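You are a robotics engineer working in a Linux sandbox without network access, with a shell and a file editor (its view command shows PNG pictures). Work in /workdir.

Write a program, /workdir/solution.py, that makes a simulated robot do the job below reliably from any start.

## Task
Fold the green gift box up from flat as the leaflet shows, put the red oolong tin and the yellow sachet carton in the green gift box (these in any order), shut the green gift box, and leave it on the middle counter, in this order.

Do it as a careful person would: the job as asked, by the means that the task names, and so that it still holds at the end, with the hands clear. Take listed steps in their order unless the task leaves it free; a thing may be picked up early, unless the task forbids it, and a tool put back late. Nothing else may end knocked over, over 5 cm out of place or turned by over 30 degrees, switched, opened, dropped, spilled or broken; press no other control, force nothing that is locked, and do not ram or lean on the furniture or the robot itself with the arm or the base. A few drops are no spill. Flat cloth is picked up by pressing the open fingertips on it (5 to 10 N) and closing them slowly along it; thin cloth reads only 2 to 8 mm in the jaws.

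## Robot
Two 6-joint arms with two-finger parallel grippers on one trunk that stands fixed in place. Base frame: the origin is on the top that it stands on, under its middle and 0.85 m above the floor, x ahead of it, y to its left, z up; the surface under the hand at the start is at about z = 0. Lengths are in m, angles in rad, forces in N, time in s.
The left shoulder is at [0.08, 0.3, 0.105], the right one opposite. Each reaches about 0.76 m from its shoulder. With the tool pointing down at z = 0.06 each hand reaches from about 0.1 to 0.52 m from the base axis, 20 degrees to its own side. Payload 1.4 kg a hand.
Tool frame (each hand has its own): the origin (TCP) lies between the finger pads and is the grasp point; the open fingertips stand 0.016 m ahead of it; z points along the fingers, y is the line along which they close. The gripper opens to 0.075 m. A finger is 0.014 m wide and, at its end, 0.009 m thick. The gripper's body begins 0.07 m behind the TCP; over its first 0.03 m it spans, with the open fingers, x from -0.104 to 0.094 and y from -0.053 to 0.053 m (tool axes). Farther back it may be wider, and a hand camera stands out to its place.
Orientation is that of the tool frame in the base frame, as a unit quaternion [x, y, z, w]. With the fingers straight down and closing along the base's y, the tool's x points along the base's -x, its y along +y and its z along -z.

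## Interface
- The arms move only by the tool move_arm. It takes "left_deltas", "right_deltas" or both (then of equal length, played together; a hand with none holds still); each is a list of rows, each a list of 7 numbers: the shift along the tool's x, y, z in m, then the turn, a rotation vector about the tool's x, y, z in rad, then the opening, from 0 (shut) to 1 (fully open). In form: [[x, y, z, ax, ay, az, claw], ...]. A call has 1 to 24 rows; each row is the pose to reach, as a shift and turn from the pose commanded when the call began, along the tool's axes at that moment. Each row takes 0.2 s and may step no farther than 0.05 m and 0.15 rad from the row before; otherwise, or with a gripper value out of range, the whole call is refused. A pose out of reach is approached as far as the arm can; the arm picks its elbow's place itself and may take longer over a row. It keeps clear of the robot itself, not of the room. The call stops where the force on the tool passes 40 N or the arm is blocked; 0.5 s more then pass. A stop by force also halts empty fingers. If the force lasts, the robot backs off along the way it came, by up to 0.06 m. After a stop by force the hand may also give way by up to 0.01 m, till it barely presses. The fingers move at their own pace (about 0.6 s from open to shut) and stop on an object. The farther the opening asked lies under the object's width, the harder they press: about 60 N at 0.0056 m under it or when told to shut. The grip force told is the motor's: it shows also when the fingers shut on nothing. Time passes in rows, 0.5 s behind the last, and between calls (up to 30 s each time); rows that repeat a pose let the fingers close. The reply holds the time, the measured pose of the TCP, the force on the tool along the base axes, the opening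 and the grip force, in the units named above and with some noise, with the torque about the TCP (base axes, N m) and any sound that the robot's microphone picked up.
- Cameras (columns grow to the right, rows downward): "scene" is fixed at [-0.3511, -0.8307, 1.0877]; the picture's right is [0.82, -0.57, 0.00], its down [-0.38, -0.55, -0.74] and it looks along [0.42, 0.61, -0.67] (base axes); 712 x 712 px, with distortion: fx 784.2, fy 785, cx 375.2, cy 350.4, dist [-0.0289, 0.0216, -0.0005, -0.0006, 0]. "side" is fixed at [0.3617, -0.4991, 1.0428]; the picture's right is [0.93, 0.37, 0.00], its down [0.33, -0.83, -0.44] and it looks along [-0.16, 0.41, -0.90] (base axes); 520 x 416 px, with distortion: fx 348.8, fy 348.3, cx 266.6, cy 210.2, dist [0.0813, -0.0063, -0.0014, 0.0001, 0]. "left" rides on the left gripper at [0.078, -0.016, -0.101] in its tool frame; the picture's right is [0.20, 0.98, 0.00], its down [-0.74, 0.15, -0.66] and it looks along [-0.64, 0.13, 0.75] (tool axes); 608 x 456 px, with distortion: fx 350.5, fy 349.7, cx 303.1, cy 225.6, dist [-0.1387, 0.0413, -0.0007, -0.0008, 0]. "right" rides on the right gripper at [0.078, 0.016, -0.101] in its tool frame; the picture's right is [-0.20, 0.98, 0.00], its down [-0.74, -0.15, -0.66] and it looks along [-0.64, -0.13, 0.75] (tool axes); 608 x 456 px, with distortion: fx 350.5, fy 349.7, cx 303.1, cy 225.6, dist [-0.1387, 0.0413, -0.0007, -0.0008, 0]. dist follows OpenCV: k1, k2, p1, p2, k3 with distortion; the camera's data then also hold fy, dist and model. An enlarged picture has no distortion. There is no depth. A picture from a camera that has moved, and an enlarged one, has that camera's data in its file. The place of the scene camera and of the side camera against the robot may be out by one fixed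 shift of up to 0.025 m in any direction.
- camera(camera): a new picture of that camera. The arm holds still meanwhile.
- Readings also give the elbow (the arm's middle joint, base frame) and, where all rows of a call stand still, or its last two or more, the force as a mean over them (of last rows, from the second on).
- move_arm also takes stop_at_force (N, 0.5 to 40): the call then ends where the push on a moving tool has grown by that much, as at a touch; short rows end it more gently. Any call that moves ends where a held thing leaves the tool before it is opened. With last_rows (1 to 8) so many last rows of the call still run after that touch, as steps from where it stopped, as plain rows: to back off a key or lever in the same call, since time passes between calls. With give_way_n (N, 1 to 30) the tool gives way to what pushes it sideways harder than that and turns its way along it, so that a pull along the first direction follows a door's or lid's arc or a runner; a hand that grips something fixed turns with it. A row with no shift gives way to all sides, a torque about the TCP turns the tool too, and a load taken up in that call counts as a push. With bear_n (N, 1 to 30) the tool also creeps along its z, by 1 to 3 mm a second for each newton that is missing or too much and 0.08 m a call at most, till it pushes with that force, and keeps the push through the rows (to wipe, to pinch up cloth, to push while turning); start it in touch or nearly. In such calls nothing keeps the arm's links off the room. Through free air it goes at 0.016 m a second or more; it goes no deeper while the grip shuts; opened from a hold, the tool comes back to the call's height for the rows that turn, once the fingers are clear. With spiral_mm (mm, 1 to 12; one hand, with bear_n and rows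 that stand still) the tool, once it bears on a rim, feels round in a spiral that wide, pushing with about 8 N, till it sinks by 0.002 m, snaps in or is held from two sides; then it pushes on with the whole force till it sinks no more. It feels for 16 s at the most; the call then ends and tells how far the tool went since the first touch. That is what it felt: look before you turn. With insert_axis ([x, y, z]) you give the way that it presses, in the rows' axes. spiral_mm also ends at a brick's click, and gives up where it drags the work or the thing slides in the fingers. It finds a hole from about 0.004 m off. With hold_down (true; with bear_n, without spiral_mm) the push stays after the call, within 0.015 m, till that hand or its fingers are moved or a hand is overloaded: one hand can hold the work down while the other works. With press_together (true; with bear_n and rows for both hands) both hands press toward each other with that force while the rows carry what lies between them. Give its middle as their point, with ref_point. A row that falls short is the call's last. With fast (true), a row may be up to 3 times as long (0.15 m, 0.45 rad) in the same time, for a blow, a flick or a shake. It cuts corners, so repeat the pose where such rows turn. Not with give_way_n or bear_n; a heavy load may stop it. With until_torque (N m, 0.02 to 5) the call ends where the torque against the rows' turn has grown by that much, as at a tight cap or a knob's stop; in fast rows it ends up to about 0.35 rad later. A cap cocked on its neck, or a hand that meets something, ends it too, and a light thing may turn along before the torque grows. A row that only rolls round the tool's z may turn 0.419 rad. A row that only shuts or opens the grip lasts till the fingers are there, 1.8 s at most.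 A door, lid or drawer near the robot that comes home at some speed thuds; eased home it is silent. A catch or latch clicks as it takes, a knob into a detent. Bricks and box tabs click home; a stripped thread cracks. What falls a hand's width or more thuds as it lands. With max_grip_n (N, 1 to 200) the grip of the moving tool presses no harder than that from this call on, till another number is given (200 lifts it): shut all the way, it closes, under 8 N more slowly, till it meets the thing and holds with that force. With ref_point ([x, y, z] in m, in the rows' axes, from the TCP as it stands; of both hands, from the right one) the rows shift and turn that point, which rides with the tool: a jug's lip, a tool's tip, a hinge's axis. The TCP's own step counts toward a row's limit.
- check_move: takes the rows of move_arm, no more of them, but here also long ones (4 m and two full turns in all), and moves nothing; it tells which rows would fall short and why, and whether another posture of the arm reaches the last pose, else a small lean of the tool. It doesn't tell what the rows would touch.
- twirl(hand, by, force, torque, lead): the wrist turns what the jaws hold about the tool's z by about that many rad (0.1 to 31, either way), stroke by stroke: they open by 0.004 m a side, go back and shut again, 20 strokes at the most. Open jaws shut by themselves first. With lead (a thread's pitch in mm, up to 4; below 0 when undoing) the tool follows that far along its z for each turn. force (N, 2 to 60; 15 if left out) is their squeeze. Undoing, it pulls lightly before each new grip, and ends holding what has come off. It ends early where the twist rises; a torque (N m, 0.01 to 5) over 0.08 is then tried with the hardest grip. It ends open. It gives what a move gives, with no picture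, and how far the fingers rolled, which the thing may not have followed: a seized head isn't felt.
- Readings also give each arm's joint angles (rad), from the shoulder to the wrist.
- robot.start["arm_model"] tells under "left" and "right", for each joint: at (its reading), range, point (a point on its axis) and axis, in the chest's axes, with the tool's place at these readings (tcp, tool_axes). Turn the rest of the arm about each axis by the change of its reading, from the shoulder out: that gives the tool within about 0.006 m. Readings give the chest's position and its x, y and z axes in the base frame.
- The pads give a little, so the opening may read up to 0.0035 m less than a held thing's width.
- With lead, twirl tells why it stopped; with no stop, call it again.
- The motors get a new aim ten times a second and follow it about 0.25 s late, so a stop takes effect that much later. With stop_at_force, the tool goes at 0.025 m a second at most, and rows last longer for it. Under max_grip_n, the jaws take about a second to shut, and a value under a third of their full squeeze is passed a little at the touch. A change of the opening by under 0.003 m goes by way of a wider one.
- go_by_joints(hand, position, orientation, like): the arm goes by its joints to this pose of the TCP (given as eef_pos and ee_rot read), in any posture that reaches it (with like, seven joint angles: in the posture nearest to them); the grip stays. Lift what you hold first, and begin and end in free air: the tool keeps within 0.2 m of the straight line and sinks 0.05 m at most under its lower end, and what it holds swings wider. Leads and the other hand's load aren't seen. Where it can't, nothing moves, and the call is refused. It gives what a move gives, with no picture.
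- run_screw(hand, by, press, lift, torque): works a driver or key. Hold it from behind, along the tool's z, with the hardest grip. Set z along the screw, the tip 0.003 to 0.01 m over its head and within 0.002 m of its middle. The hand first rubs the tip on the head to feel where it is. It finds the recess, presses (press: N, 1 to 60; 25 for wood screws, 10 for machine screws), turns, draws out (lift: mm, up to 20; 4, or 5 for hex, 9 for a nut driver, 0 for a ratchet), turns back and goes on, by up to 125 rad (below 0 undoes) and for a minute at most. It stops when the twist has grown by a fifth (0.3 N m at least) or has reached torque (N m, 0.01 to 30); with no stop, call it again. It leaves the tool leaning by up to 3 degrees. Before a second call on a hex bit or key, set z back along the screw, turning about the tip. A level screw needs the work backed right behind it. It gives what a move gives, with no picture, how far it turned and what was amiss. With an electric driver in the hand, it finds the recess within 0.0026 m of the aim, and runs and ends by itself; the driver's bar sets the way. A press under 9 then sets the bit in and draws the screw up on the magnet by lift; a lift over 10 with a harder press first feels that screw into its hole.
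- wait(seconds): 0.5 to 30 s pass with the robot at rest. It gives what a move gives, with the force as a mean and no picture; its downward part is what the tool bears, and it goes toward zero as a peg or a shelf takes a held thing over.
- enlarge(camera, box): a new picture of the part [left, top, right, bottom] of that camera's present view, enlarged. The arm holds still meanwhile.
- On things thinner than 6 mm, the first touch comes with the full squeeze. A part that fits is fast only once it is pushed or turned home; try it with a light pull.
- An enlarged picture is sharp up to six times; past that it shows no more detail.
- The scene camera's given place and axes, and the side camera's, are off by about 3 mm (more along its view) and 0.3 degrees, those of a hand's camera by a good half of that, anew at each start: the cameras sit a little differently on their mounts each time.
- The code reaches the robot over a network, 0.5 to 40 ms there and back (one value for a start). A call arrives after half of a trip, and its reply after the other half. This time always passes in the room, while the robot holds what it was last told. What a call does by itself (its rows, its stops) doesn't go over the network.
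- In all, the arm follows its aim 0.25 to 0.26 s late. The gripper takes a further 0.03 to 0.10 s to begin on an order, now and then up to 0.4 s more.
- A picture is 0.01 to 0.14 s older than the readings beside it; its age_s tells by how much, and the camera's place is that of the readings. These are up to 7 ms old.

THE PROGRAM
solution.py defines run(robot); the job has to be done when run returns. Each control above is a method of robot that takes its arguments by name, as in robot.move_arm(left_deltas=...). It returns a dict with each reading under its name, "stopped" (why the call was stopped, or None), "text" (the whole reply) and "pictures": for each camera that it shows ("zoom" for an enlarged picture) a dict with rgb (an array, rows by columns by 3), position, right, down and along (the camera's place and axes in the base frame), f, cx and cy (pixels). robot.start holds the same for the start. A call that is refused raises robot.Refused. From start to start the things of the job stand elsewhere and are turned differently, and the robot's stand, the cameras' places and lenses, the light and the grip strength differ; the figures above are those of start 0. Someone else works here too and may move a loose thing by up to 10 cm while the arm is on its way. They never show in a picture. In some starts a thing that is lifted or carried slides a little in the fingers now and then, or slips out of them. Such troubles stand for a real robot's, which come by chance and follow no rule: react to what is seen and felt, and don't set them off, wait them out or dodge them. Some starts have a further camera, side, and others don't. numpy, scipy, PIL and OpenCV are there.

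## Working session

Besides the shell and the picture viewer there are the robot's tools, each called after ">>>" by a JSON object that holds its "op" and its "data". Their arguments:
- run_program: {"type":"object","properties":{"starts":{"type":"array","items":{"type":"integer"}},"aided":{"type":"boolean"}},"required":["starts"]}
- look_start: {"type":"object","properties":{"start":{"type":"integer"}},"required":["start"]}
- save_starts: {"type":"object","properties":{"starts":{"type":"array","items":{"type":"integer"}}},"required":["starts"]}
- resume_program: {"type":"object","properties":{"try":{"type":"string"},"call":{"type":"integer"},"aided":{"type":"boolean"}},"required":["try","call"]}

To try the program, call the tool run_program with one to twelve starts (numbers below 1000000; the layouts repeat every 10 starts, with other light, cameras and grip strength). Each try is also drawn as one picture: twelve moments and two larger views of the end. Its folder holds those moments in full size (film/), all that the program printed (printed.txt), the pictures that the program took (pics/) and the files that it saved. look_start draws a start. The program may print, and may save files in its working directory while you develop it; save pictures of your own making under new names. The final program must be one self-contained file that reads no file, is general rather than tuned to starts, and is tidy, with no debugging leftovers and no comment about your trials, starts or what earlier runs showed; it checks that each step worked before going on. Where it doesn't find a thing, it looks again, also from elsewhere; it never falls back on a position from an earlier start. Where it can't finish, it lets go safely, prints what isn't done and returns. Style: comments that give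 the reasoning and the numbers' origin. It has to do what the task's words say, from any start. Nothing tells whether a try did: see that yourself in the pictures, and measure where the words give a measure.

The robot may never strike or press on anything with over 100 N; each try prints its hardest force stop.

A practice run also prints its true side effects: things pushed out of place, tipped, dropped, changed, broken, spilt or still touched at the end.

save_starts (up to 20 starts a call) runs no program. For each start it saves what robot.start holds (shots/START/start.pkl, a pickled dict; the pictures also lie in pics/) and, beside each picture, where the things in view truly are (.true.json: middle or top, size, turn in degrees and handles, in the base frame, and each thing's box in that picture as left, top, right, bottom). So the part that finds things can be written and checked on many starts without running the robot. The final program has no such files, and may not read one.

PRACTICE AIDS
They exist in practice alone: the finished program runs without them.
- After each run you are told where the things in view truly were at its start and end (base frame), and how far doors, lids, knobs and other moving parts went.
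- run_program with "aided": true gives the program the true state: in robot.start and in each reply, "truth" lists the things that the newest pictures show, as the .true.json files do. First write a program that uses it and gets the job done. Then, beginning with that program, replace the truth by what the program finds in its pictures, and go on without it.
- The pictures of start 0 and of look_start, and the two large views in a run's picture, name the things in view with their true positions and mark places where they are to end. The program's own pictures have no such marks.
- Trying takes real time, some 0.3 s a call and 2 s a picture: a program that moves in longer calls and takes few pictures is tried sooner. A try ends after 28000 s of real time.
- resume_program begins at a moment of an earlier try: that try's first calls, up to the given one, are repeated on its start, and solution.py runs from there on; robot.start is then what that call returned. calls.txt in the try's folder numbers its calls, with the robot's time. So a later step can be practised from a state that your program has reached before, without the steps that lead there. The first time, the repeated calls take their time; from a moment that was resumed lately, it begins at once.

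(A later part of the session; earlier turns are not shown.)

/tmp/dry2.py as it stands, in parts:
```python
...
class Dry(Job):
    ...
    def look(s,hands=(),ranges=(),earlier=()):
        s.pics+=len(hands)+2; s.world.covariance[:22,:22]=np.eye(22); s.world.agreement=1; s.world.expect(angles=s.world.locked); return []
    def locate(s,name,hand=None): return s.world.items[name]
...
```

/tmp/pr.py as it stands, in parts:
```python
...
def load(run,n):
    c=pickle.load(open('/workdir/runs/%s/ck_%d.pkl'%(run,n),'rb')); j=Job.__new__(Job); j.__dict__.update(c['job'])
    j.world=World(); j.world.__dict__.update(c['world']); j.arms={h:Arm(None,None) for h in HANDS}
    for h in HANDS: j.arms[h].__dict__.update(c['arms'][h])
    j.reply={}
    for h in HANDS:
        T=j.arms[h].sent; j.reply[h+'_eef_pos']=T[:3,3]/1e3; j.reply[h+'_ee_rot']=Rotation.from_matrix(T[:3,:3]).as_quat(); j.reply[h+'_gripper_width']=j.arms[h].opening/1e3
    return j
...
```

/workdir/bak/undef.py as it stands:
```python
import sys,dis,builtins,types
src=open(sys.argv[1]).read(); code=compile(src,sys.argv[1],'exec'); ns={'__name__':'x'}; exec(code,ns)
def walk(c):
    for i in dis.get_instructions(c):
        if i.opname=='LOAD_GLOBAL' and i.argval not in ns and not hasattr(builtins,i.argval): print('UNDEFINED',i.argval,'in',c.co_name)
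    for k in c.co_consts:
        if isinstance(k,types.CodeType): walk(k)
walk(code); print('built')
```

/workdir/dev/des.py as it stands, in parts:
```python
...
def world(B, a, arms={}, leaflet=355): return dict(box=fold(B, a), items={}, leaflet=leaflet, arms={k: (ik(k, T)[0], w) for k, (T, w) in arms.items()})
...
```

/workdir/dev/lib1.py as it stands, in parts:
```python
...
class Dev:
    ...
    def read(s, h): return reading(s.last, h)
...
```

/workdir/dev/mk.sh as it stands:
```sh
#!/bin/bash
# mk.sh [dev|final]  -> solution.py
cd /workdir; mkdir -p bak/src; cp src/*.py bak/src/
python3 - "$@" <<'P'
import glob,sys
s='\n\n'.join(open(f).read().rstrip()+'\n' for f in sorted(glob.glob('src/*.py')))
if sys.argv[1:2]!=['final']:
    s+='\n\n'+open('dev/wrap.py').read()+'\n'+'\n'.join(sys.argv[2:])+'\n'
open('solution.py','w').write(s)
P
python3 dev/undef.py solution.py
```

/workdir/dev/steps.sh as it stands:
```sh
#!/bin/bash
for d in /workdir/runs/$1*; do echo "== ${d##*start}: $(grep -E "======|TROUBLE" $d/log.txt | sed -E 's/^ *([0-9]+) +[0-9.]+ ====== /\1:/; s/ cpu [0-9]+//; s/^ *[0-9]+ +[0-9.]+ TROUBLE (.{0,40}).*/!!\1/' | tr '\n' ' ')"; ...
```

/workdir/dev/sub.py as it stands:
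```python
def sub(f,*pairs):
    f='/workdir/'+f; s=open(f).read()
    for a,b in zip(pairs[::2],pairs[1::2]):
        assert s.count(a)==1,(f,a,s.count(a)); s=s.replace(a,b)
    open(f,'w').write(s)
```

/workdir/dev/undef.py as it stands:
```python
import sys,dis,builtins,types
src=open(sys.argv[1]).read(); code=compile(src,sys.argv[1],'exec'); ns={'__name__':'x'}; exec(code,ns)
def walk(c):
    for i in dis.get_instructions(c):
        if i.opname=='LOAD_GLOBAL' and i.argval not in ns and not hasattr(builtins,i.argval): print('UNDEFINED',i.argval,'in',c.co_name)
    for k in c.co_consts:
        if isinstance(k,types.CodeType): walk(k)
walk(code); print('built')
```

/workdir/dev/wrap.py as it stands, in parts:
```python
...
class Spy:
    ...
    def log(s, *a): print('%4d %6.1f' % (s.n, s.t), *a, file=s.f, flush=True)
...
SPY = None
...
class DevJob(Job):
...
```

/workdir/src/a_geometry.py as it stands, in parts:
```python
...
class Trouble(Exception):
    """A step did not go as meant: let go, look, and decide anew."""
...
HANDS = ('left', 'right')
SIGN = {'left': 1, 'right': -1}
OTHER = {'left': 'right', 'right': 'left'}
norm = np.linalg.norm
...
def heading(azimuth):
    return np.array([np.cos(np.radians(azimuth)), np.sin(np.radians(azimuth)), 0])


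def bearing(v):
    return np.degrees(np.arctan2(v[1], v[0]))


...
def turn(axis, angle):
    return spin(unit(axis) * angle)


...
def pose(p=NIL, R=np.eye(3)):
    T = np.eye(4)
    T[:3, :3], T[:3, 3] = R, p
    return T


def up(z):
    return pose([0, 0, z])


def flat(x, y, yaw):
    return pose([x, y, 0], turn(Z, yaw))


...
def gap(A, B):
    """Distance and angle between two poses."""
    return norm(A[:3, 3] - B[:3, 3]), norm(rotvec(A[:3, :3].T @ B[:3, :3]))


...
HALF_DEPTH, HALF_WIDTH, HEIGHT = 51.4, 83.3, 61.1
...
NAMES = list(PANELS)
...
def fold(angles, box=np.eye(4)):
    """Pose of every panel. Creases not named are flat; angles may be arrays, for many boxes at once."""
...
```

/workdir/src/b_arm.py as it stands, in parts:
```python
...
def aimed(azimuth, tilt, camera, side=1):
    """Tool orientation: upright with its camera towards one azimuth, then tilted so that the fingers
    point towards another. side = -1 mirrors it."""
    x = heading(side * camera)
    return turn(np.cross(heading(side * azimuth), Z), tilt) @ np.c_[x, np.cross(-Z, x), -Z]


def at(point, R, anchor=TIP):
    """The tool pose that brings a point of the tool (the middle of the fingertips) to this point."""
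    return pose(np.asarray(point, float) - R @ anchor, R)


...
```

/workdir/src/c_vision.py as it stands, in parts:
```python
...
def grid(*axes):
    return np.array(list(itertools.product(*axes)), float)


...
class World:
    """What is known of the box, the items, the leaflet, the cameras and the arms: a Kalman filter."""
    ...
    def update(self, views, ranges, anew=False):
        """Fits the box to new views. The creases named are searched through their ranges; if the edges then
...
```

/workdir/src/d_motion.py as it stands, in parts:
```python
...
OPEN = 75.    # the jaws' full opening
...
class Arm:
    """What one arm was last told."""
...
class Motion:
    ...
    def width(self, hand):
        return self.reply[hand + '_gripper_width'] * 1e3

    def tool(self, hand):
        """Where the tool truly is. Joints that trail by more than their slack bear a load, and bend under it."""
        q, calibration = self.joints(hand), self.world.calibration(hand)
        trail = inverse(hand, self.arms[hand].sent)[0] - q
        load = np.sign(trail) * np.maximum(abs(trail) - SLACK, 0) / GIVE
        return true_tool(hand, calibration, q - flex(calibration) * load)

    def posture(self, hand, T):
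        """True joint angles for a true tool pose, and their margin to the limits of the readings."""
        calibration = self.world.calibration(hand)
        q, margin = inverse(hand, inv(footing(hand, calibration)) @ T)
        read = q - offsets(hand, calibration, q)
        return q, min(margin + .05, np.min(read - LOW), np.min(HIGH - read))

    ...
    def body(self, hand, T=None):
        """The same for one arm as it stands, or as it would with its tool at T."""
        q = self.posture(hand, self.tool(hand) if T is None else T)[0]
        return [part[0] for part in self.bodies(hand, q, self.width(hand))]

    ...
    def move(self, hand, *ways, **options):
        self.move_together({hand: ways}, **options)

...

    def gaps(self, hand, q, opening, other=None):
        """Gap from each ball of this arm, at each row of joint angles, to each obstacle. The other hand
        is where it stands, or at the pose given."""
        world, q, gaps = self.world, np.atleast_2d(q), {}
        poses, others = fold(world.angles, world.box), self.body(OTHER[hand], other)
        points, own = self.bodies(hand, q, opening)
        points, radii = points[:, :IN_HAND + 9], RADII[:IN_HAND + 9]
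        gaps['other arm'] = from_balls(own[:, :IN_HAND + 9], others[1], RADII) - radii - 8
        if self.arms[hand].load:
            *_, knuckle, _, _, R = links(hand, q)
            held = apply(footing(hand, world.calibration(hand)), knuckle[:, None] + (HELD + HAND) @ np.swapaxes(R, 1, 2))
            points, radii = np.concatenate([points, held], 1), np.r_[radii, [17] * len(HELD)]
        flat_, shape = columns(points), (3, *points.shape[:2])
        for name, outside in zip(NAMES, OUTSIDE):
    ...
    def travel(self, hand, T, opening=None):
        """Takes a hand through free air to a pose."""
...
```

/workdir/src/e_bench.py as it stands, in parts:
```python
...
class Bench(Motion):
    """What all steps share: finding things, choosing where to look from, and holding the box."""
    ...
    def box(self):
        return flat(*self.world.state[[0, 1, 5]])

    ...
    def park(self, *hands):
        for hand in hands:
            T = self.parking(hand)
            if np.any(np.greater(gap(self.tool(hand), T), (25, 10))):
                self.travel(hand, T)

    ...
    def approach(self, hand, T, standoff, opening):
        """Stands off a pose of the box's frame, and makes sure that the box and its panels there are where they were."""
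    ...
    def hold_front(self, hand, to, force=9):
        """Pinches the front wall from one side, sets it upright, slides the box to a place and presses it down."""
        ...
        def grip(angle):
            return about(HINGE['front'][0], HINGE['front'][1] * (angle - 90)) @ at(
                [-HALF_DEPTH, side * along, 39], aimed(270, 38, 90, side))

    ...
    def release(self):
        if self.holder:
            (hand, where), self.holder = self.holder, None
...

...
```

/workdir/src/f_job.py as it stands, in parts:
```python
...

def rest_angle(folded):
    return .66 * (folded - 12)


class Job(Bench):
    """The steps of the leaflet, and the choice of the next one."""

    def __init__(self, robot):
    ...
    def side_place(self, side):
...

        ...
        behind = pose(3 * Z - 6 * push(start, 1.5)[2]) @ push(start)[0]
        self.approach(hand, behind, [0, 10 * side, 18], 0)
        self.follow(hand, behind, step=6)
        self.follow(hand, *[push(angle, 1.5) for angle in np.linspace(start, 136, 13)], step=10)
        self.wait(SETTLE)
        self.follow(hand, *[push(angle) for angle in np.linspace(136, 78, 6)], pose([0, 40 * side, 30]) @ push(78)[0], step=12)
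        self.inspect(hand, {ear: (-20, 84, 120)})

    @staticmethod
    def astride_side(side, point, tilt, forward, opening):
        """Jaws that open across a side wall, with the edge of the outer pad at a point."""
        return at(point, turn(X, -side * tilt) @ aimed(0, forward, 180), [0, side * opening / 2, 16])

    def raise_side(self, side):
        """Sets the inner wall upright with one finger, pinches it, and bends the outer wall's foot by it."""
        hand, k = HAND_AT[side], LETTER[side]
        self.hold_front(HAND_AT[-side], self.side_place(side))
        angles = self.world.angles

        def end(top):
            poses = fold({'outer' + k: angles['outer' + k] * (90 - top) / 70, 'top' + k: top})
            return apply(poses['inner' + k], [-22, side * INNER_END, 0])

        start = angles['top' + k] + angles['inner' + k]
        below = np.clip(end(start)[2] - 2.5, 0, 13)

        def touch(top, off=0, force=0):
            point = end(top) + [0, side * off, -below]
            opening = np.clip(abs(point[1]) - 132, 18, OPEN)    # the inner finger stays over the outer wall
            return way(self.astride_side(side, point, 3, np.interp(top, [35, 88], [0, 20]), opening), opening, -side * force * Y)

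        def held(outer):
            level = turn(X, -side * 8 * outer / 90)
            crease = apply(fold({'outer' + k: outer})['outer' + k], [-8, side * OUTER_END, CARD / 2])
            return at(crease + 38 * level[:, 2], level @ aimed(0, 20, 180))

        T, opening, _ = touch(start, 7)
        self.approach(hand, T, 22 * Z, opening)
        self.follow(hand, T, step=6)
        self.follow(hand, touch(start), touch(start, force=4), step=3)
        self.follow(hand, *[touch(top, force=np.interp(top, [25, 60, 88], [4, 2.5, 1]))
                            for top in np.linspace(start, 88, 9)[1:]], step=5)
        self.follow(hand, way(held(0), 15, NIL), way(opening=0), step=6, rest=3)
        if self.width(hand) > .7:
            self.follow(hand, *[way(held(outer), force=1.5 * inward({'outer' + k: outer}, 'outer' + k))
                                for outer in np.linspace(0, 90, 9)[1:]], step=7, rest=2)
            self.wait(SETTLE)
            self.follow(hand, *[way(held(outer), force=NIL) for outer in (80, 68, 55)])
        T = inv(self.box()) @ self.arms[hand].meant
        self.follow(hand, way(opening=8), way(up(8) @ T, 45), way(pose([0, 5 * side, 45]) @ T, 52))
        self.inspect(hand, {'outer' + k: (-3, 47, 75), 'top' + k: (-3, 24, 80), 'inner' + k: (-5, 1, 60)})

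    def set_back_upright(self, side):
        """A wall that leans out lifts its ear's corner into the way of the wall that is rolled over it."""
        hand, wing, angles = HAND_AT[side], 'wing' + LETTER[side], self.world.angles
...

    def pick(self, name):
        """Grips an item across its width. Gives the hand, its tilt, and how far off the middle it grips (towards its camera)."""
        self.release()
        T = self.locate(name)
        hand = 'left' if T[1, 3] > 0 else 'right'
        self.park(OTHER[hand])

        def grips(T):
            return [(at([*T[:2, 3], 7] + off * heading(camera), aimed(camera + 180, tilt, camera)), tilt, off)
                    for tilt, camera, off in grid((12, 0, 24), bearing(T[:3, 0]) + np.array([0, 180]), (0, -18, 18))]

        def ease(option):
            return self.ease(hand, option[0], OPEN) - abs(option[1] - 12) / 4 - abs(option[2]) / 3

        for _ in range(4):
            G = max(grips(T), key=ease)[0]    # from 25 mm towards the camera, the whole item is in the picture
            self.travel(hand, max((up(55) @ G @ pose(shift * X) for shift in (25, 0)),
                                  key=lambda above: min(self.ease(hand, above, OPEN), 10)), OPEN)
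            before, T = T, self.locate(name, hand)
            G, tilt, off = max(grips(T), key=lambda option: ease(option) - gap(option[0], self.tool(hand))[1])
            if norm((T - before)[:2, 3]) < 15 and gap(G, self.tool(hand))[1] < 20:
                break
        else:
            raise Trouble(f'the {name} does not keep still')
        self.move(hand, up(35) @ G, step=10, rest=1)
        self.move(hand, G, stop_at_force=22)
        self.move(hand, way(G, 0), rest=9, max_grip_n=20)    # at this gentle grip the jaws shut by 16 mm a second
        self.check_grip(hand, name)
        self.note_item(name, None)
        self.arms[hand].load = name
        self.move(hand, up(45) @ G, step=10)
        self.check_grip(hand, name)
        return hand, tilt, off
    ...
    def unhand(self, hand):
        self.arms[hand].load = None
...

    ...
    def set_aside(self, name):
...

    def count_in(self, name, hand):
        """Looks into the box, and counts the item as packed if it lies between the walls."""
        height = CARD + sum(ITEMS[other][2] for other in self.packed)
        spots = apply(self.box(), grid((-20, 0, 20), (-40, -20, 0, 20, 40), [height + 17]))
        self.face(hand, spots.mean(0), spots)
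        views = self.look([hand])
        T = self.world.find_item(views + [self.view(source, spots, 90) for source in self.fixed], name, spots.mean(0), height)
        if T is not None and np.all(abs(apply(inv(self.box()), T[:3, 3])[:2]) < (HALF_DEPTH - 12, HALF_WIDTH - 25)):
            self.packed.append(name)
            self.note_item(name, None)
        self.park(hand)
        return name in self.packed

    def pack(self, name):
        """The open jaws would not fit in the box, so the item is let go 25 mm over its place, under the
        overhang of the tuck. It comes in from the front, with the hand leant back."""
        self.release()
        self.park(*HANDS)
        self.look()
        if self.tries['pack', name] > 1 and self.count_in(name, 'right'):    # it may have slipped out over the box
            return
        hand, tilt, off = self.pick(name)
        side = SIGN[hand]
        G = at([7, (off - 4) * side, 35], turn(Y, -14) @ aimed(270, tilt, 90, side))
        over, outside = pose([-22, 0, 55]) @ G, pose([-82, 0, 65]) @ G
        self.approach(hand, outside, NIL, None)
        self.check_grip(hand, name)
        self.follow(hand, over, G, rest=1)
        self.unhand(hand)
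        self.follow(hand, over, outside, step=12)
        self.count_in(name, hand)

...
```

```bash
cd /workdir; python3 - <<'E'
exec(open('dev/sub.py').read())
sub('src/d_motion.py',
'''    def gaps(self, hand, q, opening, other=None):
        """Gap from each ball of this arm, at each row of joint angles, to each obstacle. The other hand
        is where it stands, or at the pose given."""''',
'''    def gaps(self, hand, q, opening, other=None, box=None):
        """Gap from each ball of this arm, at each row of joint angles, to each obstacle. The other hand
        and the box are where they stand, or at the poses given."""''',
'''        poses, others = fold(world.angles, world.box), self.body(OTHER[hand], other)
        points, own''','''        poses, others = fold(world.angles, world.box if box is None else box), self.body(OTHER[hand], other)
        points, own''')
sub('src/f_job.py',
'''    def pick(self, name):
        """Grips an item across its width. Gives the hand, its tilt, and how far off the middle it grips (towards its camera)."""
        self.release()
        T = self.locate(name)
        hand = 'left' if T[1, 3] > 0 else 'right'
        self.park(OTHER[hand])

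        def grips(T):
            return [(at([*T[:2, 3], 7] + off * heading(camera), aimed(camera + 180, tilt, camera)), tilt, off)
                    for tilt, camera, off in grid((12, 0, 24), bearing(T[:3, 0]) + np.array([0, 180]), (0, -18, 18))]

        def ease(option):
            return self.ease(hand, option[0], OPEN) - abs(option[1] - 12) / 4 - abs(option[2]) / 3

        for _ in range(4):
            G = max(grips(T), key=ease)[0]    # from 25 mm towards the camera, the whole item is in the picture
            self.travel(hand, max((up(55) @ G @ pose(shift * X) for shift in (25, 0)),
                                  key=lambda above: min(self.ease(hand, above, OPEN), 10)), OPEN)
            before, T = T, self.locate(name, hand)
            G, tilt, off = max(grips(T), key=lambda option: ease(option) - gap(option[0], self.tool(hand))[1])
            if norm((T - before)[:2, 3]) < 15 and gap(G, self.tool(hand))[1] < 20:
                break
        else:
            raise Trouble(f'the {name} does not keep still')
''',
'''    @staticmethod
    def grips(T):
        """Ways to grip an item across its width: the pose, its tilt, and how far off the middle (towards the camera)."""
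        return [(at([*T[:2, 3], 7] + off * heading(camera), aimed(camera + 180, tilt, camera)), tilt, off)
                for tilt, camera, off in grid((12, 0, 24), bearing(T[:3, 0]) + np.array([0, 180]), (0, -18, 18))]

    def beside_walls(self, hand, G, box=None):
        """The room between the open hand, coming down to this pose, and the box once that has walls."""
        if not self.world.locked:
            return np.inf
        gaps = self.gaps(hand, [self.posture(hand, up(height) @ G)[0] for height in (0, 20, 40, 55)], OPEN, box=box)
        return min(gaps[name].min() for name in NAMES)

    def room_to_grip(self, hand, G, box=None):
        return min(self.ease(hand, G, OPEN), self.beside_walls(hand, G, box))

    def pick(self, name):
        """Lifts an item. Gives the hand, and the tilt and offset of its grip."""
        self.release()
        T = self.locate(name)
        hand = nearer_hand(T[1, 3])
        self.park(OTHER[hand])

        def ease(option):
            return self.room_to_grip(hand, option[0]) - abs(option[1] - 12) / 4 - abs(option[2]) / 3

        for _ in range(4):
            G = max(self.grips(T), key=ease)[0]    # from 25 mm towards the camera, the whole item is in the picture
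            self.travel(hand, max((up(55) @ G @ pose(shift * X) for shift in (25, 0)),
                                  key=lambda above: min(self.room_to_grip(hand, above), 10)), OPEN)
            before, T = T, self.locate(name, hand)
            G, tilt, off = max(self.grips(T), key=lambda option: ease(option) - gap(option[0], self.tool(hand))[1])
            if norm((T - before)[:2, 3]) < 15 and gap(G, self.tool(hand))[1] < 20:
                break
        else:
            raise Trouble(f'the {name} does not keep still')
        if self.beside_walls(hand, G) < 2:
            raise Trouble(f'the {name} lies too close to the box')
''',
'''    def count_in(self, name, hand):''',
'''    def shift_box(self, to):
        self.hold_front(nearer_hand(self.box()[1, 3] + to[1, 3]), to, 2)
        self.release()
        self.park(*HANDS)
        self.look()

    def part_from_box(self, name):
        """An item that has fallen close by the box leaves the jaws no room. Then the box is slid away from it,
        no farther than it takes to make 12 mm of room, and is brought back once the item has been set aside."""
        T, B, home = self.locate(name), self.box(), self.side_place(-1)
        hand, away = nearer_hand(T[1, 3]), np.sign(B[1, 3] - T[1, 3])

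        def merit(place):
            room = max(self.room_to_grip(hand, G, place) for G, _, _ in self.grips(T))
            return min(room, 12) - gap(place, B)[0] / 50

        to = max([B] + [flat(home[0, 3], np.clip(B[1, 3] + away * far, -125, 125), 0) for far in (50, 80, 110, 140)], key=merit)
        if to is not B:
            self.shift_box(to)
        if gap(self.box(), home)[0] > 40:
            self.set_aside(name)
            self.shift_box(home)

    def count_in(self, name, hand):''',
'''        if self.tries['pack', name] > 1 and self.count_in(name, 'right'):    # it may have slipped out over the box
            return
''','''        if self.tries['pack', name] > 1:    # it may have slipped out, over the box or beside it
            if self.count_in(name, 'right'):
                return
            self.part_from_box(name)
''',
'''def rest_angle(folded):
    return .66 * (folded - 12)
''','''def rest_angle(folded):
    return .66 * (folded - 12)


def nearer_hand(y):
    return 'left' if y > 0 else 'right'
''')
E
dev/steps.sh 096_start167; dev/steps.sh 097_start197; dev/steps.sh 097_start191;  sed -n '120,140p' dev/wrap.py | cut -c1-200; grep -n "^ITEMS" src/*.py
cat > dev/near.py <<'E'
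exec(open('/workdir/dev/off.py').read())
import collections
c=pickle.load(open(sys.argv[1],'rb'))
j=Job.__new__(Job); j.__dict__.update(c['job']); j.world=World(); j.world.__dict__.update(c['world']); j.arms={h:Arm(None,None) for h in HANDS}
for h in HANDS: j.arms[h].__dict__.update(c['arms'][h])
j.reply={}
for h in HANDS:
    T=j.arms[h].sent; j.reply.update({h+'_eef_pos':T[:3,3]/1e3,h+'_ee_rot':Rotation.from_matrix(T[:3,:3]).as_quat(),h+'_gripper_width':.075})
print(j.box()[:3,3],j.world.items.keys())
B=j.box(); home=j.side_place(-1)
for n,T in j.world.items.items(): print(n,T[:3,3],[round(j.beside_walls(nearer_hand(T[1,3]),G)) for G,_,_ in j.grips(T)])
for x,y,a in [(149,112,75),(160,35,90),(150,35,0),(150,-10,45),(242,145,0),(242,160,90),(290,150,0),(242,-75,0),(160,-40,120),(130,80,20),(200,200,30),(110,60,90),(330,100,90)]:
    T=pose([x,y,9],turn(Z,a)); j.world.items={'tin':T}; t0=time.time()
    hand,away=nearer_hand(y),np.sign(B[1,3]-y)
    P=[B]+[flat(home[0,3],np.clip(B[1,3]+away*far,-125,125),0) for far in (50,80,110,140)]
    print((x,y,a),hand,[(round(p[1,3]),round(max(j.room_to_grip(hand,G,p) for G,_,_ in j.grips(T)))) for p in P],'%.1fs'%(time.time()-t0))
for y in (-125,-105,-75,-45,0,35,85,125):
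    print(y,[(h,round(j.ease(h,flat(242,y,0)@at([-HALF_DEPTH,SIGN[h]*34,39],aimed(270,38,90,SIGN[h])),28))) for h in HANDS])
E
```

```text
== 167: 37:set_aside carton 53:pull_back 63:lift_tuck 85:lift_tuck 97:raise_lid 125:lift_front 146:lift_front 161:fold_back 186:break_top 1 224:fold_ear 1 back 246:fold_ear 1 front 257:raise_side 1 274:set_back_upright 1 284:roll_side 1 306:break_top -1 345:fold_ear -1 back 367:fold_ear -1 front 378:raise_side -1 397:roll_side -1 421:pack carton !!stopped in row 16 (right hand): the held 453:pack carton 460:pack tin 482:fold_wing 1 505:fold_wing -1 538:shut_lid 566:None 
== 197: 35:set_aside carton 57:lift_tuck 79:pull_back 91:lift_tuck 111:raise_lid 139:lift_front 160:lift_front 174:fold_back 199:break_top 1 237:fold_ear 1 back 260:fold_ear 1 front 271:raise_side 1 287:set_back_upright 1 297:roll_side 1 319:break_top -1 358:fold_ear -1 back 380:fold_ear -1 front 391:raise_side -1 410:roll_side -1 434:pack carton 458:pack tin 480:fold_wing 1 504:fold_wing -1 535:shut_lid 555:shut_lid 581:shut_lid 604:None 
== 191: 33:set_aside carton 49:pull_back 61:lift_tuck 83:lift_tuck 95:raise_lid 123:lift_front 144:lift_front 158:fold_back 183:break_top 1 220:fold_ear 1 back 243:fold_ear 1 front 254:raise_side 1 271:set_back_upright 1 281:roll_side 1 303:break_top -1 342:fold_ear -1 back 364:fold_ear -1 front 375:raise_side -1 395:roll_side -1 419:pack carton 442:pack tin 465:fold_wing 1 491:fold_wing -1 521:shut_lid 540:shut_lid 553:shut_lid 581:None 
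    except Trouble as e:
        print('Giving up:', e); SPY.log('GIVEUP', e, '>'.join('%s:%d' % (x.name, x.lineno) for x in _tb.extract_tb(e.__traceback__))); job.let_go()
    except Halt as e: print('halt', e)
    except Exception as e: print('CRASH', repr(e), [(f.name, f.lineno) for f in _tb.extract_tb(e.__traceback__)][-5:]); SPY.log(_tb.format_exc())
    SPY.log('END', job and job.missing()); print(len(job.hist), 'steps; last', *job.hist[-3:], 'missing', len(job.missing()), 'cpu %.0f' % _time.process_time(), 'MB', __import__('resource').getrusage(
NOSIDE = False
_spy_init = Spy.__init__
def _spy_init2(s, robot):
    _spy_init(s, robot)
    if NOSIDE: s.start = {**s.start, 'pictures': {k: v for k, v in s.start['pictures'].items() if k != 'side'}}
Spy.__init__ = _spy_init2
src/c_vision.py:3:ITEMS = {'tin': np.array([88., 52, 17]), 'carton': np.array([94., 55, 17])}    # measured from pictures
```

```bash
cd /workdir; python3 dev/near.py runs/097_start197/ck_458.pkl;  python3 dev/near.py runs/097_start191/ck_419.pkl | head -3
```

```text
[245.2  38.1   0. ] dict_keys(['tin'])
tin [297.1 436.5   8.5] [126, 126, 129, 129, 129, 128, 125, 125, 125, 129, 129, 129, 131, 127, 134, 126, 129, 126]
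(149, 112, 75) left [(38, -8), (-12, 15), (-42, 15), (-72, 15), (-102, 15)] 2.3s
(160, 35, 90) left [(38, 2), (88, 1), (118, 8), (125, 15), (125, 15)] 2.3s
(150, 35, 0) left [(38, 15), (88, 15), (118, 15), (125, 15), (125, 15)] 2.4s
(150, -10, 45) right [(38, 3), (88, 15), (118, 15), (125, 15), (125, 15)] 2.5s
(242, 145, 0) left [(38, 0), (-12, 13), (-42, 15), (-72, 15), (-102, 15)] 2.9s
(242, 160, 90) left [(38, 9), (-12, 14), (-42, 15), (-72, 15), (-102, 15)] 3.5s
(290, 150, 0) left [(38, -8), (-12, -4), (-42, 11), (-72, 15), (-102, 15)] 2.2s
(242, -75, 0) right [(38, -2), (88, 15), (118, 15), (125, 15), (125, 15)] 2.2s
(160, -40, 120) right [(38, -8), (88, 11), (118, 15), (125, 15), (125, 15)] 2.0s
(130, 80, 20) left [(38, 15), (-12, 15), (-42, 15), (-72, 15), (-102, 15)] 2.0s
(200, 200, 30) left [(38, 15), (-12, 15), (-42, 15), (-72, 15), (-102, 15)] 2.1s
(110, 60, 90) left [(38, 15), (-12, 15), (-42, 15), (-72, 15), (-102, 15)] 2.0s
(330, 100, 90) left [(38, -11), (-12, -5), (-42, -4), (-72, 9), (-102, 15)] 2.5s
-125 [('left', 15), ('right', 15)]
-105 [('left', 15), ('right', 15)]
-75 [('left', 15), ('right', 15)]
-45 [('left', 15), ('right', 15)]
0 [('left', 15), ('right', 15)]
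35 [('left', 15), ('right', 15)]
85 [('left', 15), ('right', 15)]
125 [('left', 15), ('right', 15)]
[245.5  38.3   0. ] dict_keys(['tin', 'carton'])
tin [173.9 391.3   8.5] [126, 127, 126, 127, 127, 130, 130, 130, 129, 126, 126, 126, 122, 122, 121, 132, 128, 136]
carton [ 256.7 -402.5    8.5] [127, 127, 127, 128, 128, 127, 126, 130, 126, 127, 129, 127, 128, 128, 128, 128, 127, 128]
```

```bash
cd /workdir; cat > dev/droptest.py <<'E'
MAX_TROUBLES=8; MAX_TIME=2500; STOP_AT='fold_wing -1'
def _approach(self, hand, T, standoff, opening):
    name=self.arms[hand].load
    if name and SPOTS.get(name):
        x,y,a=SPOTS[name].pop(0)
        def worth(G):
            g=self.gaps(hand,self.posture(hand,G)[0],64)
            return min(self.ease(hand,G,OPEN),*[g[n].min() for n in NAMES],8)-G[2,3]/100
        G=max((at([x,y,h],aimed(c+180,t,c)) for t,c,h in grid((12,0,24),(a,a+180),(30,50,75,90))),key=worth)
        SPY.log('DROP',name,G[:3,3],worth(G))
        self.travel(hand,G); self.unhand(hand); self.move(hand,up(20)@G); raise Trouble('test drop')
    return Bench.approach(self,hand,T,standoff,opening)
DevJob.approach=_approach
E
dev/mk.sh dev "$(cat dev/droptest.py)" "SPOTS={'tin':[(150,112,75),(152,45,90),(250,160,0)], 'carton':[(150,-40,120),(242,-90,0)]}"
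```

```text
built
```

>>> {"op": "resume_program", "data": {"try": "097_start197", "call": 434, "aided": true}}

```text
start 197: the program ran to its end; ended at 1548 s after 433 calls; force stops 0; side effects: gift box front is still touched; picture: runs/099_start197/film.png
truly, at the start (base frame, m): green gift box middle [0.096, 0.127, 0.002], turned -88.0 degrees; red oolong tin middle [0.297, 0.433, 0.009], turned -178.0 degrees; green gift box inside top [0.1, 0.127, 0.003], turned -88.0 degrees; yellow sachet carton middle [0.194, -0.14, 0.009], turned -164.0 degrees; middle counter top [0.23, 0.12, 0.0], turned -90.0 degrees; green gift box left inner wall middle [0.089, 0.308, 0.002], turned to -0.0 degrees (shut 90.0, open 0.0); green gift box left wall top middle [0.09, 0.275, 0.002], turned to -0.0 degrees (shut 90.0, open 0.0); green gift box left back ear middle [0.172, 0.233, 0.002], turned to 0.0 degrees (shut 90.0, open 0.0); green gift box left lid wing middle [0.255, 0.228, 0.002], turned to 0.0 degrees (shut 90.0, open 0.0); green gift box left outer wall middle [0.091, 0.241, 0.002], turned to -0.0 degrees (shut 90.0, open 0.0); white cutlery holder middle [0.444, -0.588, 0.317], turned -88.0 degrees; green gift box left front ear middle [0.011, 0.226, 0.002], turned to -0.0 degrees (shut 90.0, open 0.0); folded tissue middle [0.117, -0.522, 0.001]; green gift box right lid wing middle [0.263, 0.04, 0.002], turned to 0.0 degrees (shut 90.0, open 0.0); green gift box right inner wall middle [0.104, -0.054, 0.002], turned to -0.0 degrees (shut 90.0, open 0.0); green gift box right back ear middle [0.181, 0.028, 0.002], turned to 0.0 degrees (shut 90.0, open 0.0)
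truly, at the end (base frame, m): green gift box middle [0.239, -0.02, 0.002], turned -90.0 degrees; red oolong tin middle [0.246, -0.021, 0.029], turned 89.0 degrees; green gift box inside top [0.243, -0.02, 0.003], turned -90.0 degrees; yellow sachet carton middle [0.251, -0.016, 0.012], turned -91.0 degrees; middle counter top [0.23, 0.12, 0.0], turned -90.0 degrees; green gift box front wall middle [0.187, -0.02, 0.032], turned to 88.3 degrees (shut 90.0, open 0.0); green gift box right front ear middle [0.209, -0.1, 0.031], turned to 89.4 degrees (shut 90.0, open 0.0); green gift box right wall top middle [0.239, -0.1, 0.063], turned to 86.0 degrees (shut 90.0, open 0.0); green gift box right inner wall middle [0.239, -0.097, 0.033], turned to 93.3 degrees (shut 90.0, open 0.0); green gift box right outer wall middle [0.239, -0.104, 0.032], turned to 89.5 degrees (shut 90.0, open 0.0); green gift box right back ear middle [0.269, -0.1, 0.031], turned to 89.4 degrees (shut 90.0, open 0.0); green gift box back wall middle [0.291, -0.02, 0.032], turned to 89.0 degrees (shut 90.0, open 0.0); green gift box left front ear middle [0.21, 0.06, 0.031], turned to 89.4 degrees (shut 90.0, open 0.0); green gift box lid middle [0.292, -0.02, 0.112], turned to 0.8 degrees (shut 90.0, open 0.0); green gift box right lid wing middle [0.291, -0.115, 0.113], turned to 0.9 degrees (shut 90.0, open 0.0); green gift box left inner wall middle [0.24, 0.056, 0.034], turned to 96.4 degrees (shut 90.0, open 0.0)
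truly, parts that move: green gift box left inner wall turns from 90 (shut) to 0 (open) degrees: -0 at the start, -7.5 to 113.1 on the way, 96.4 at the end; green gift box left wall top turns from 90 (shut) to 0 (open) degrees: -0 at the start, -0 to 98.1 on the way, 82.8 at the end; green gift box left back ear turns from 90 (shut) to 0 (open) degrees: 0 at the start, -29.9 to 144.2 on the way, 89.4 at the end; green gift box left lid wing turns from 90 (shut) to 0 (open) degrees: 0 at the start, -0.4 to 172 on the way, 102 at the end; green gift box left outer wall turns from 90 (shut) to 0 (open) degrees: -0 at the start, -0.2 to 90 on the way, 89.6 at the end; green gift box left front ear turns from 90 (shut) to 0 (open) degrees: -0 at the start, -11.4 to 134.6 on the way, 89.4 at the end; green gift box right lid wing turns from 90 (shut) to 0 (open) degrees: 0 at the start, -1.2 to 1 on the way, 0.9 at the end; green gift box right inner wall turns from 90 (shut) to 0 (open) degrees: -0 at the start, -7.1 to 109.6 on the way, 93.3 at the end
resumed 097_start197 434 miss 0.0009
Starting afresh after pack: test drop
Starting afresh after pack: test drop
Starting afresh after pack: test drop
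Starting afresh after pack: test drop
Starting afresh after pack: test drop
halt fold_wing -1
14 steps; last packtin@776 fold_w1@842 fold_w-1@867 missing 1 cpu 119 MB 204
```

```bash
cd /workdir; dev/mk.sh final; cp solution.py bak/final_100.py; rm -rf bak/src_100; cp -r src bak/src_100; dev/steps.sh 099_start197; grep -h "DROP\|TROUBLE\|ITEM" runs/099_start197/log.txt | cut -c1-150 | head -70; grep -c "hold_front<shift_box" runs/099_start197/log.txt; ls -l --time-style=full-iso runs/099_start197/ck_*.pkl | awk '{print $7,$9}' | cut -c1-8,19- | sort; for s in 200 201 202 203 204 205 206 207 208 209; do ls -l --time-style=full-iso runs/098_start$s/film.png | awk '{print substr($7,1,8),$9}'; done; uptime
```

```text
built
== 197: 435:pack carton !!test drop pack:2162>_approach:2552 464:pack carton !!test drop pack:2162>_approach:2552 537:pack carton 603:pack tin !!test drop pack:2162>_approach:2552 631:pack tin !!test drop pack:2162>_approach:2552 704:pack tin !!test drop pack:2162>_approach:2552 776:pack tin 842:fold_wing 1 867:fold_wing -1 
 438  787.2 ITEM carton sc (array([ 245.5, -397.2,    8.5]), 152) ('true', array([ 250., -395.,    9.]), 151.0, 0)
 441  790.1 ITEM carton risc (array([ 247. , -397.2,    8.5]), 148) ('true', array([ 250., -395.,    9.]), 151.0, 0)
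 445  798.5 DROP carton [153.3 -45.6  89.6] 7.103832726777184
 449  811.4 TROUBLE test drop pack:2162>_approach:2552
 469  843.0 ITEM carton risc None ('true', array([150., -30.,   9.]), 125.0, 0)
 471  848.5 ITEM carton sc (array([147.7, -32.1,   8.5]), 126) ('true', array([150., -30.,   9.]), 125.0, 0)
 484  874.2 ITEM carton sc (array([149.2, -32.1,   8.5]), 126) ('true', array([150., -30.,   9.]), 125.0, 0)
 487  881.1 ITEM carton risc (array([149.2, -32.1,   8.5]), 124) ('true', array([150., -30.,   9.]), 125.0, 0)
 498  901.0 ITEM carton risc (array([ 255.2, -402.5,    8.5]), 0) ('true', array([ 262., -402.,    9.]), 0.0, 0)
 512  927.0 ITEM carton sc (array([ 259.2, -402.5,    8.5]), 0) ('true', array([ 262., -402.,    9.]), 0.0, 0)
 515  929.8 ITEM carton risc (array([ 259.2, -402.5,    8.5]), 0) ('true', array([ 262., -402.,    9.]), 0.0, 0)
 519  938.2 DROP carton [235.5 -90.   89.6] 6.797050957978356
 522  945.6 TROUBLE test drop pack:2162>_approach:2552
 542  976.0 ITEM carton risc None ('true', array([248., -84.,   9.]), 1.0, 0)
 544  980.9 ITEM carton sc (array([247. , -86.2,   8.5]), 0) ('true', array([248., -84.,   9.]), 1.0, 0)
 556 1004.6 ITEM carton sc (array([247. , -86.2,   8.5]), 0) ('true', array([248., -84.,   9.]), 1.0, 0)
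 559 1009.6 ITEM carton risc (array([248.5, -86.2,   8.5]), 0) ('true', array([248., -84.,   9.]), 1.0, 0)
 569 1026.1 ITEM carton risc (array([ 273.8, -402. ,    8.5]), 0) ('true', array([ 281., -402.,    9.]), 0.0, 0)
 583 1049.5 ITEM carton sc (array([ 277.8, -402. ,    8.5]), 0) ('true', array([ 281., -402.,    9.]), 0.0, 0)
 586 1052.1 ITEM carton risc (array([ 277.8, -402. ,    8.5]), 0) ('true', array([ 281., -402.,    9.]), 0.0, 0)
 600 1076.1 ITEM carton risc (array([252.8,  41.3,  11.5]), 90) ('true', array([254.,  43.,  12.]), 89.0, 0)
 605 1086.5 ITEM tin sc (array([299.2, 429.4,   8.5]), 2) ('true', array([297., 433.,   9.]), 2.0, 0)
 608 1089.0 ITEM tin lesc (array([299.2, 429.4,   8.5]), 2) ('true', array([297., 433.,   9.]), 2.0, 0)
 612 1097.3 DROP tin [151.7 118.3  89.6] 7.103832726777184
 616 1107.3 TROUBLE test drop pack:2162>_approach:2552
 636 1141.4 ITEM tin risc None ('true', array([150., 119.,   9.]), 73.0, 0)
 638 1146.1 ITEM tin sc (array([150.8, 115.1,   8.5]), 76) ('true', array([150., 119.,   9.]), 73.0, 0)
 651 1169.5 ITEM tin sc (array([150.8, 116.6,   8.5]), 72) ('true', array([150., 119.,   9.]), 73.0, 0)
 654 1175.3 ITEM tin lesc (array([149.3, 113.6,   8.5]), 74) ('true', array([150., 119.,   9.]), 73.0, 0)
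 664 1193.6 ITEM tin lesc (array([274. , 400.6,   8.5]), 0) ('true', array([273., 404.,   9.]), 0.0, 0)
 678 1216.2 ITEM tin sc (array([274. , 400.6,   8.5]), 0) ('true', array([273., 404.,   9.]), 0.0, 0)
 681 1218.5 ITEM tin lesc (array([275.5, 400.6,   8.5]), 0) ('true', array([273., 404.,   9.]), 0.0, 0)
 685 1226.9 DROP tin [152.   48.3  90.7] 7.0934963838825915
 689 1238.4 TROUBLE test drop pack:2162>_approach:2552
 709 1272.2 ITEM tin risc None ('true', array([153.,  47.,   9.]), 90.0, 0)
 711 1276.3 ITEM tin sc (array([150.6,  43.7,   8.5]), 84) ('true', array([153.,  47.,   9.]), 90.0, 0)
 724 1302.5 ITEM tin sc (array([151.6,  43.7,   8.5]), 90) ('true', array([153.,  47.,   9.]), 90.0, 0)
 727 1307.7 ITEM tin lesc (array([151.6,  43.7,   8.5]), 90) ('true', array([153.,  47.,   9.]), 90.0, 0)
 737 1326.2 ITEM tin lesc (array([256. , 401.5,   8.5]), 0) ('true', array([257., 406.,   9.]), 0.0, 0)
 751 1352.0 ITEM tin sc (array([257.5, 403. ,   8.5]), 0) ('true', array([257., 406.,   9.]), 0.0, 0)
 754 1354.5 ITEM tin lesc (array([259. , 401.5,   8.5]), 0) ('true', array([257., 406.,   9.]), 0.0, 0)
 758 1363.0 DROP tin [243.5 160.   89.6] 4.730947976410973
 761 1370.5 TROUBLE test drop pack:2162>_approach:2552
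 781 1399.1 ITEM tin risc None ('true', array([242., 162.,   9.]), 0.0, 0)
 783 1402.9 ITEM tin sc (array([235.7, 170.2,   8.5]), 24) ('true', array([242., 162.,   9.]), 0.0, 0)
 796 1427.4 ITEM tin sc (array([240.6, 160.6,   8.5]), 0) ('true', array([242., 162.,   9.]), 0.0, 0)
 799 1430.9 ITEM tin lesc (array([243.1, 159.1,   8.5]), 0) ('true', array([242., 162.,   9.]), 0.0, 0)
 809 1447.6 ITEM tin lesc (array([279.7, 402.8,   8.5]), 2) ('true', array([278., 406.,   9.]), 1.0, 0)
 822 1468.8 ITEM tin sc (array([279.7, 402.8,   8.5]), 2) ('true', array([278., 406.,   9.]), 1.0, 0)
 825 1471.1 ITEM tin lesc (array([279.7, 402.8,   8.5]), 2) ('true', array([278., 406.,   9.]), 1.0, 0)
 839 1494.3 ITEM tin lesc (array([253.1,  29.2,  28.5]), 84) ('true', array([251.,  36.,  29.]), 89.0, 0)
40
07:06:39 runs/099_start197/ck_435.pkl
07:08:03 runs/099_start197/ck_464.pkl
07:11:59 runs/099_start197/ck_537.pkl
07:15:33 runs/099_start197/ck_603.pkl
07:16:44 runs/099_start197/ck_631.pkl
07:20:02 runs/099_start197/ck_704.pkl
07:23:28 runs/099_start197/ck_776.pkl
07:26:40 runs/099_start197/ck_842.pkl
07:28:27 runs/099_start197/ck_867.pkl
00:00:00 runs/098_start200/film.png
00:00:00 runs/098_start201/film.png
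00:00:00 runs/098_start202/film.png
00:00:00 runs/098_start203/film.png
00:00:00 runs/098_start204/film.png
00:00:00 runs/098_start205/film.png
00:00:00 runs/098_start206/film.png
00:00:00 runs/098_start207/film.png
00:00:00 runs/098_start208/film.png
00:00:00 runs/098_start209/film.png
 08:01:24 up 15:28,  0 users,  load average: 0.24, 0.05, 0.04
```

```bash
cd /workdir; diff bak/final_098.py solution.py; grep -n -i "truth\|DEV WRAP\|SPOTS\|pickle\|open(" solution.py; python3 -m py_compile solution.py && echo compiled; (timeout 150 python3 dev/dryrun.py 0 2>&1 | grep -i "set_aside\|pack\|total\|error\|Traceback\|trouble" | cut -c1-120); python3 - <<'E'
import cv2,numpy as np
ims=[]
for n in ['098_start%d'%s for s in range(200,210)]:
    im=cv2.imread('/workdir/runs/%s/film.png'%n)[700:930,190:440].copy()
    im=cv2.resize(im,None,fx=1.5,fy=1.5); cv2.putText(im,n[-3:],(5,25),0,.8,(0,255,255),2); ims.append(im)
cv2.imwrite('/tmp/m.png',np.vstack([np.hstack(ims[:5]),np.hstack(ims[5:])]))
E
```

```text
1140c1140
<     def gaps(self, hand, q, opening, other=None):
---
>     def gaps(self, hand, q, opening, other=None, box=None):
1142c1142
<         is where it stands, or at the pose given."""
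---
>         and the box are where they stand, or at the poses given."""
1144c1144
<         poses, others = fold(world.angles, world.box), self.body(OTHER[hand], other)
---
>         poses, others = fold(world.angles, world.box if box is None else box), self.body(OTHER[hand], other)
1571a1572,1575
> def nearer_hand(y):
>     return 'left' if y > 0 else 'right'
> 
> 
2028a2033,2048
>     @staticmethod
>     def grips(T):
>         """Ways to grip an item across its width: the pose, its tilt, and how far off the middle (towards the camera)."""
>         return [(at([*T[:2, 3], 7] + off * heading(camera), aimed(camera + 180, tilt, camera)), tilt, off)
>                 for tilt, camera, off in grid((12, 0, 24), bearing(T[:3, 0]) + np.array([0, 180]), (0, -18, 18))]
> 
>     def beside_walls(self, hand, G, box=None):
>         """The room between the open hand, coming down to this pose, and the box once that has walls."""
>         if not self.world.locked:
>             return np.inf
>         gaps = self.gaps(hand, [self.posture(hand, up(height) @ G)[0] for height in (0, 20, 40, 55)], OPEN, box=box)
>         return min(gaps[name].min() for name in NAMES)
> 
>     def room_to_grip(self, hand, G, box=None):
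>         return min(self.ease(hand, G, OPEN), self.beside_walls(hand, G, box))
> 
2030c2050
<         """Grips an item across its width. Gives the hand, its tilt, and how far off the middle it grips (towards its camera)."""
---
>         """Lifts an item. Gives the hand, and the tilt and offset of its grip."""
2033c2053
<         hand = 'left' if T[1, 3] > 0 else 'right'
---
>         hand = nearer_hand(T[1, 3])
2036,2039d2055
<         def grips(T):
<             return [(at([*T[:2, 3], 7] + off * heading(camera), aimed(camera + 180, tilt, camera)), tilt, off)
<                     for tilt, camera, off in grid((12, 0, 24), bearing(T[:3, 0]) + np.array([0, 180]), (0, -18, 18))]
< 
2041c2057
<             return self.ease(hand, option[0], OPEN) - abs(option[1] - 12) / 4 - abs(option[2]) / 3
---
>             return self.room_to_grip(hand, option[0]) - abs(option[1] - 12) / 4 - abs(option[2]) / 3
2044c2060
<             G = max(grips(T), key=ease)[0]    # from 25 mm towards the camera, the whole item is in the picture
---
>             G = max(self.grips(T), key=ease)[0]    # from 25 mm towards the camera, the whole item is in the picture
2046c2062
<                                   key=lambda above: min(self.ease(hand, above, OPEN), 10)), OPEN)
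---
>                                   key=lambda above: min(self.room_to_grip(hand, above), 10)), OPEN)
2048c2064
<             G, tilt, off = max(grips(T), key=lambda option: ease(option) - gap(option[0], self.tool(hand))[1])
---
>             G, tilt, off = max(self.grips(T), key=lambda option: ease(option) - gap(option[0], self.tool(hand))[1])
2052a2069,2070
>         if self.beside_walls(hand, G) < 2:
>             raise Trouble(f'the {name} lies too close to the box')
2093a2112,2134
>     def shift_box(self, to):
>         self.hold_front(nearer_hand(self.box()[1, 3] + to[1, 3]), to, 2)
>         self.release()
>         self.park(*HANDS)
>         self.look()
> 
>     def part_from_box(self, name):
>         """An item that has fallen close by the box leaves the jaws no room. Then the box is slid away from it,
>         no farther than it takes to make 12 mm of room, and is brought back once the item has been set aside."""
>         T, B, home = self.locate(name), self.box(), self.side_place(-1)
>         hand, away = nearer_hand(T[1, 3]), np.sign(B[1, 3] - T[1, 3])
> 
>         def merit(place):
>             room = max(self.room_to_grip(hand, G, place) for G, _, _ in self.grips(T))
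>             return min(room, 12) - gap(place, B)[0] / 50
> 
>         to = max([B] + [flat(home[0, 3], np.clip(B[1, 3] + away * far, -125, 125), 0) for far in (50, 80, 110, 140)], key=merit)
>         if to is not B:
>             self.shift_box(to)
>         if gap(self.box(), home)[0] > 40:
>             self.set_aside(name)
>             self.shift_box(home)
> 
2113,2114c2154,2157
<         if self.tries['pack', name] > 1 and self.count_in(name, 'right'):    # it may have slipped out over the box
<             return
---
>         if self.tries['pack', name] > 1:    # it may have slipped out, over the box or beside it
>             if self.count_in(name, 'right'):
>                 return
>             self.part_from_box(name)
878:        spots, best = grid(range(-400, 601, 6), range(15, 230, 6)), (0, None)
882:            points = np.c_[foot + LEAFLET_LEAN * spots[:, 1], spots]
887:                ys = spots[(votes > .3), 0]
904:            spots = cv2.morphologyEx(np.uint8(weights[-1] > .3), cv2.MORPH_OPEN, np.ones((2, 2)))
905:            _, _, stats, middles = cv2.connectedComponentsWithStats(spots)
1490:                searcher, spots = HAND_AT[np.sign(y)], grid((-60, 0, 60), (-60, 0, 60), [10]) + [x, y, 0]
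1491:                self.face(searcher, np.array([x, y, 0]), spots)
2138:        spots = apply(self.box(), grid((-20, 0, 20), (-40, -20, 0, 20, 40), [height + 17]))
2139:        self.face(hand, spots.mean(0), spots)
2141:        T = self.world.find_item(views + [self.view(source, spots, 90) for source in self.fixed], name, spots.mean(0), height)
compiled
0 set_aside carton | 21s 10c 0p cpu1.5 [97, 134, -6] Wr:carton=-5 
0 pack carton | 37s 15c 5p cpu5.8 [242, 35, 0] Wr:carton=-5 
0 pack tin | 27s 11c 5p cpu3.9 [242, 35, 0] Wl:tin=-5 
0 total 920 s 392 calls 225 pics
```

View /tmp/m.png

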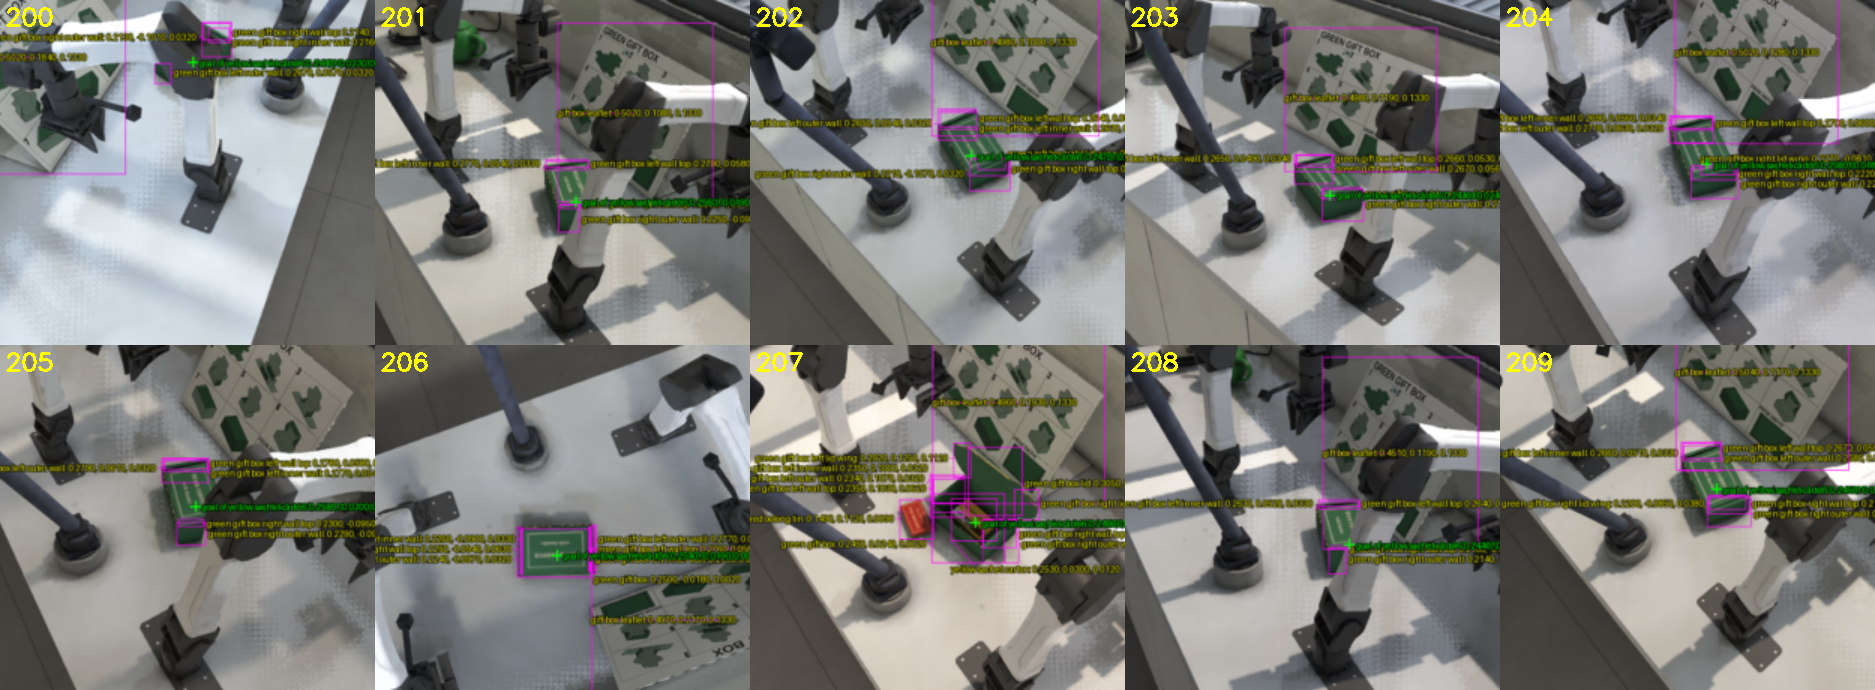

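```bash
cd /workdir; cmp solution.py bak/final_100.py && echo same; python3 - <<'E'
import cv2,glob,numpy as np
fs=[f for f in sorted(glob.glob('/workdir/runs/098_start202/pics/*.png'),key=lambda f:int(f.split('/')[-1].split('_')[0])) if f.endswith(('_left.png','_right.png'))]
fs=fs[-24:]
ims=[]
for f in fs:
    im=cv2.resize(cv2.imread(f),(304,228)); cv2.putText(im,f.split('/')[-1][:-4],(4,18),0,.6,(0,255,255),2); ims.append(im)
cv2.imwrite('/tmp/m.png',np.vstack([np.hstack(ims[i:i+6]) for i in range(0,24,6)]))
E
```

```text
same
```

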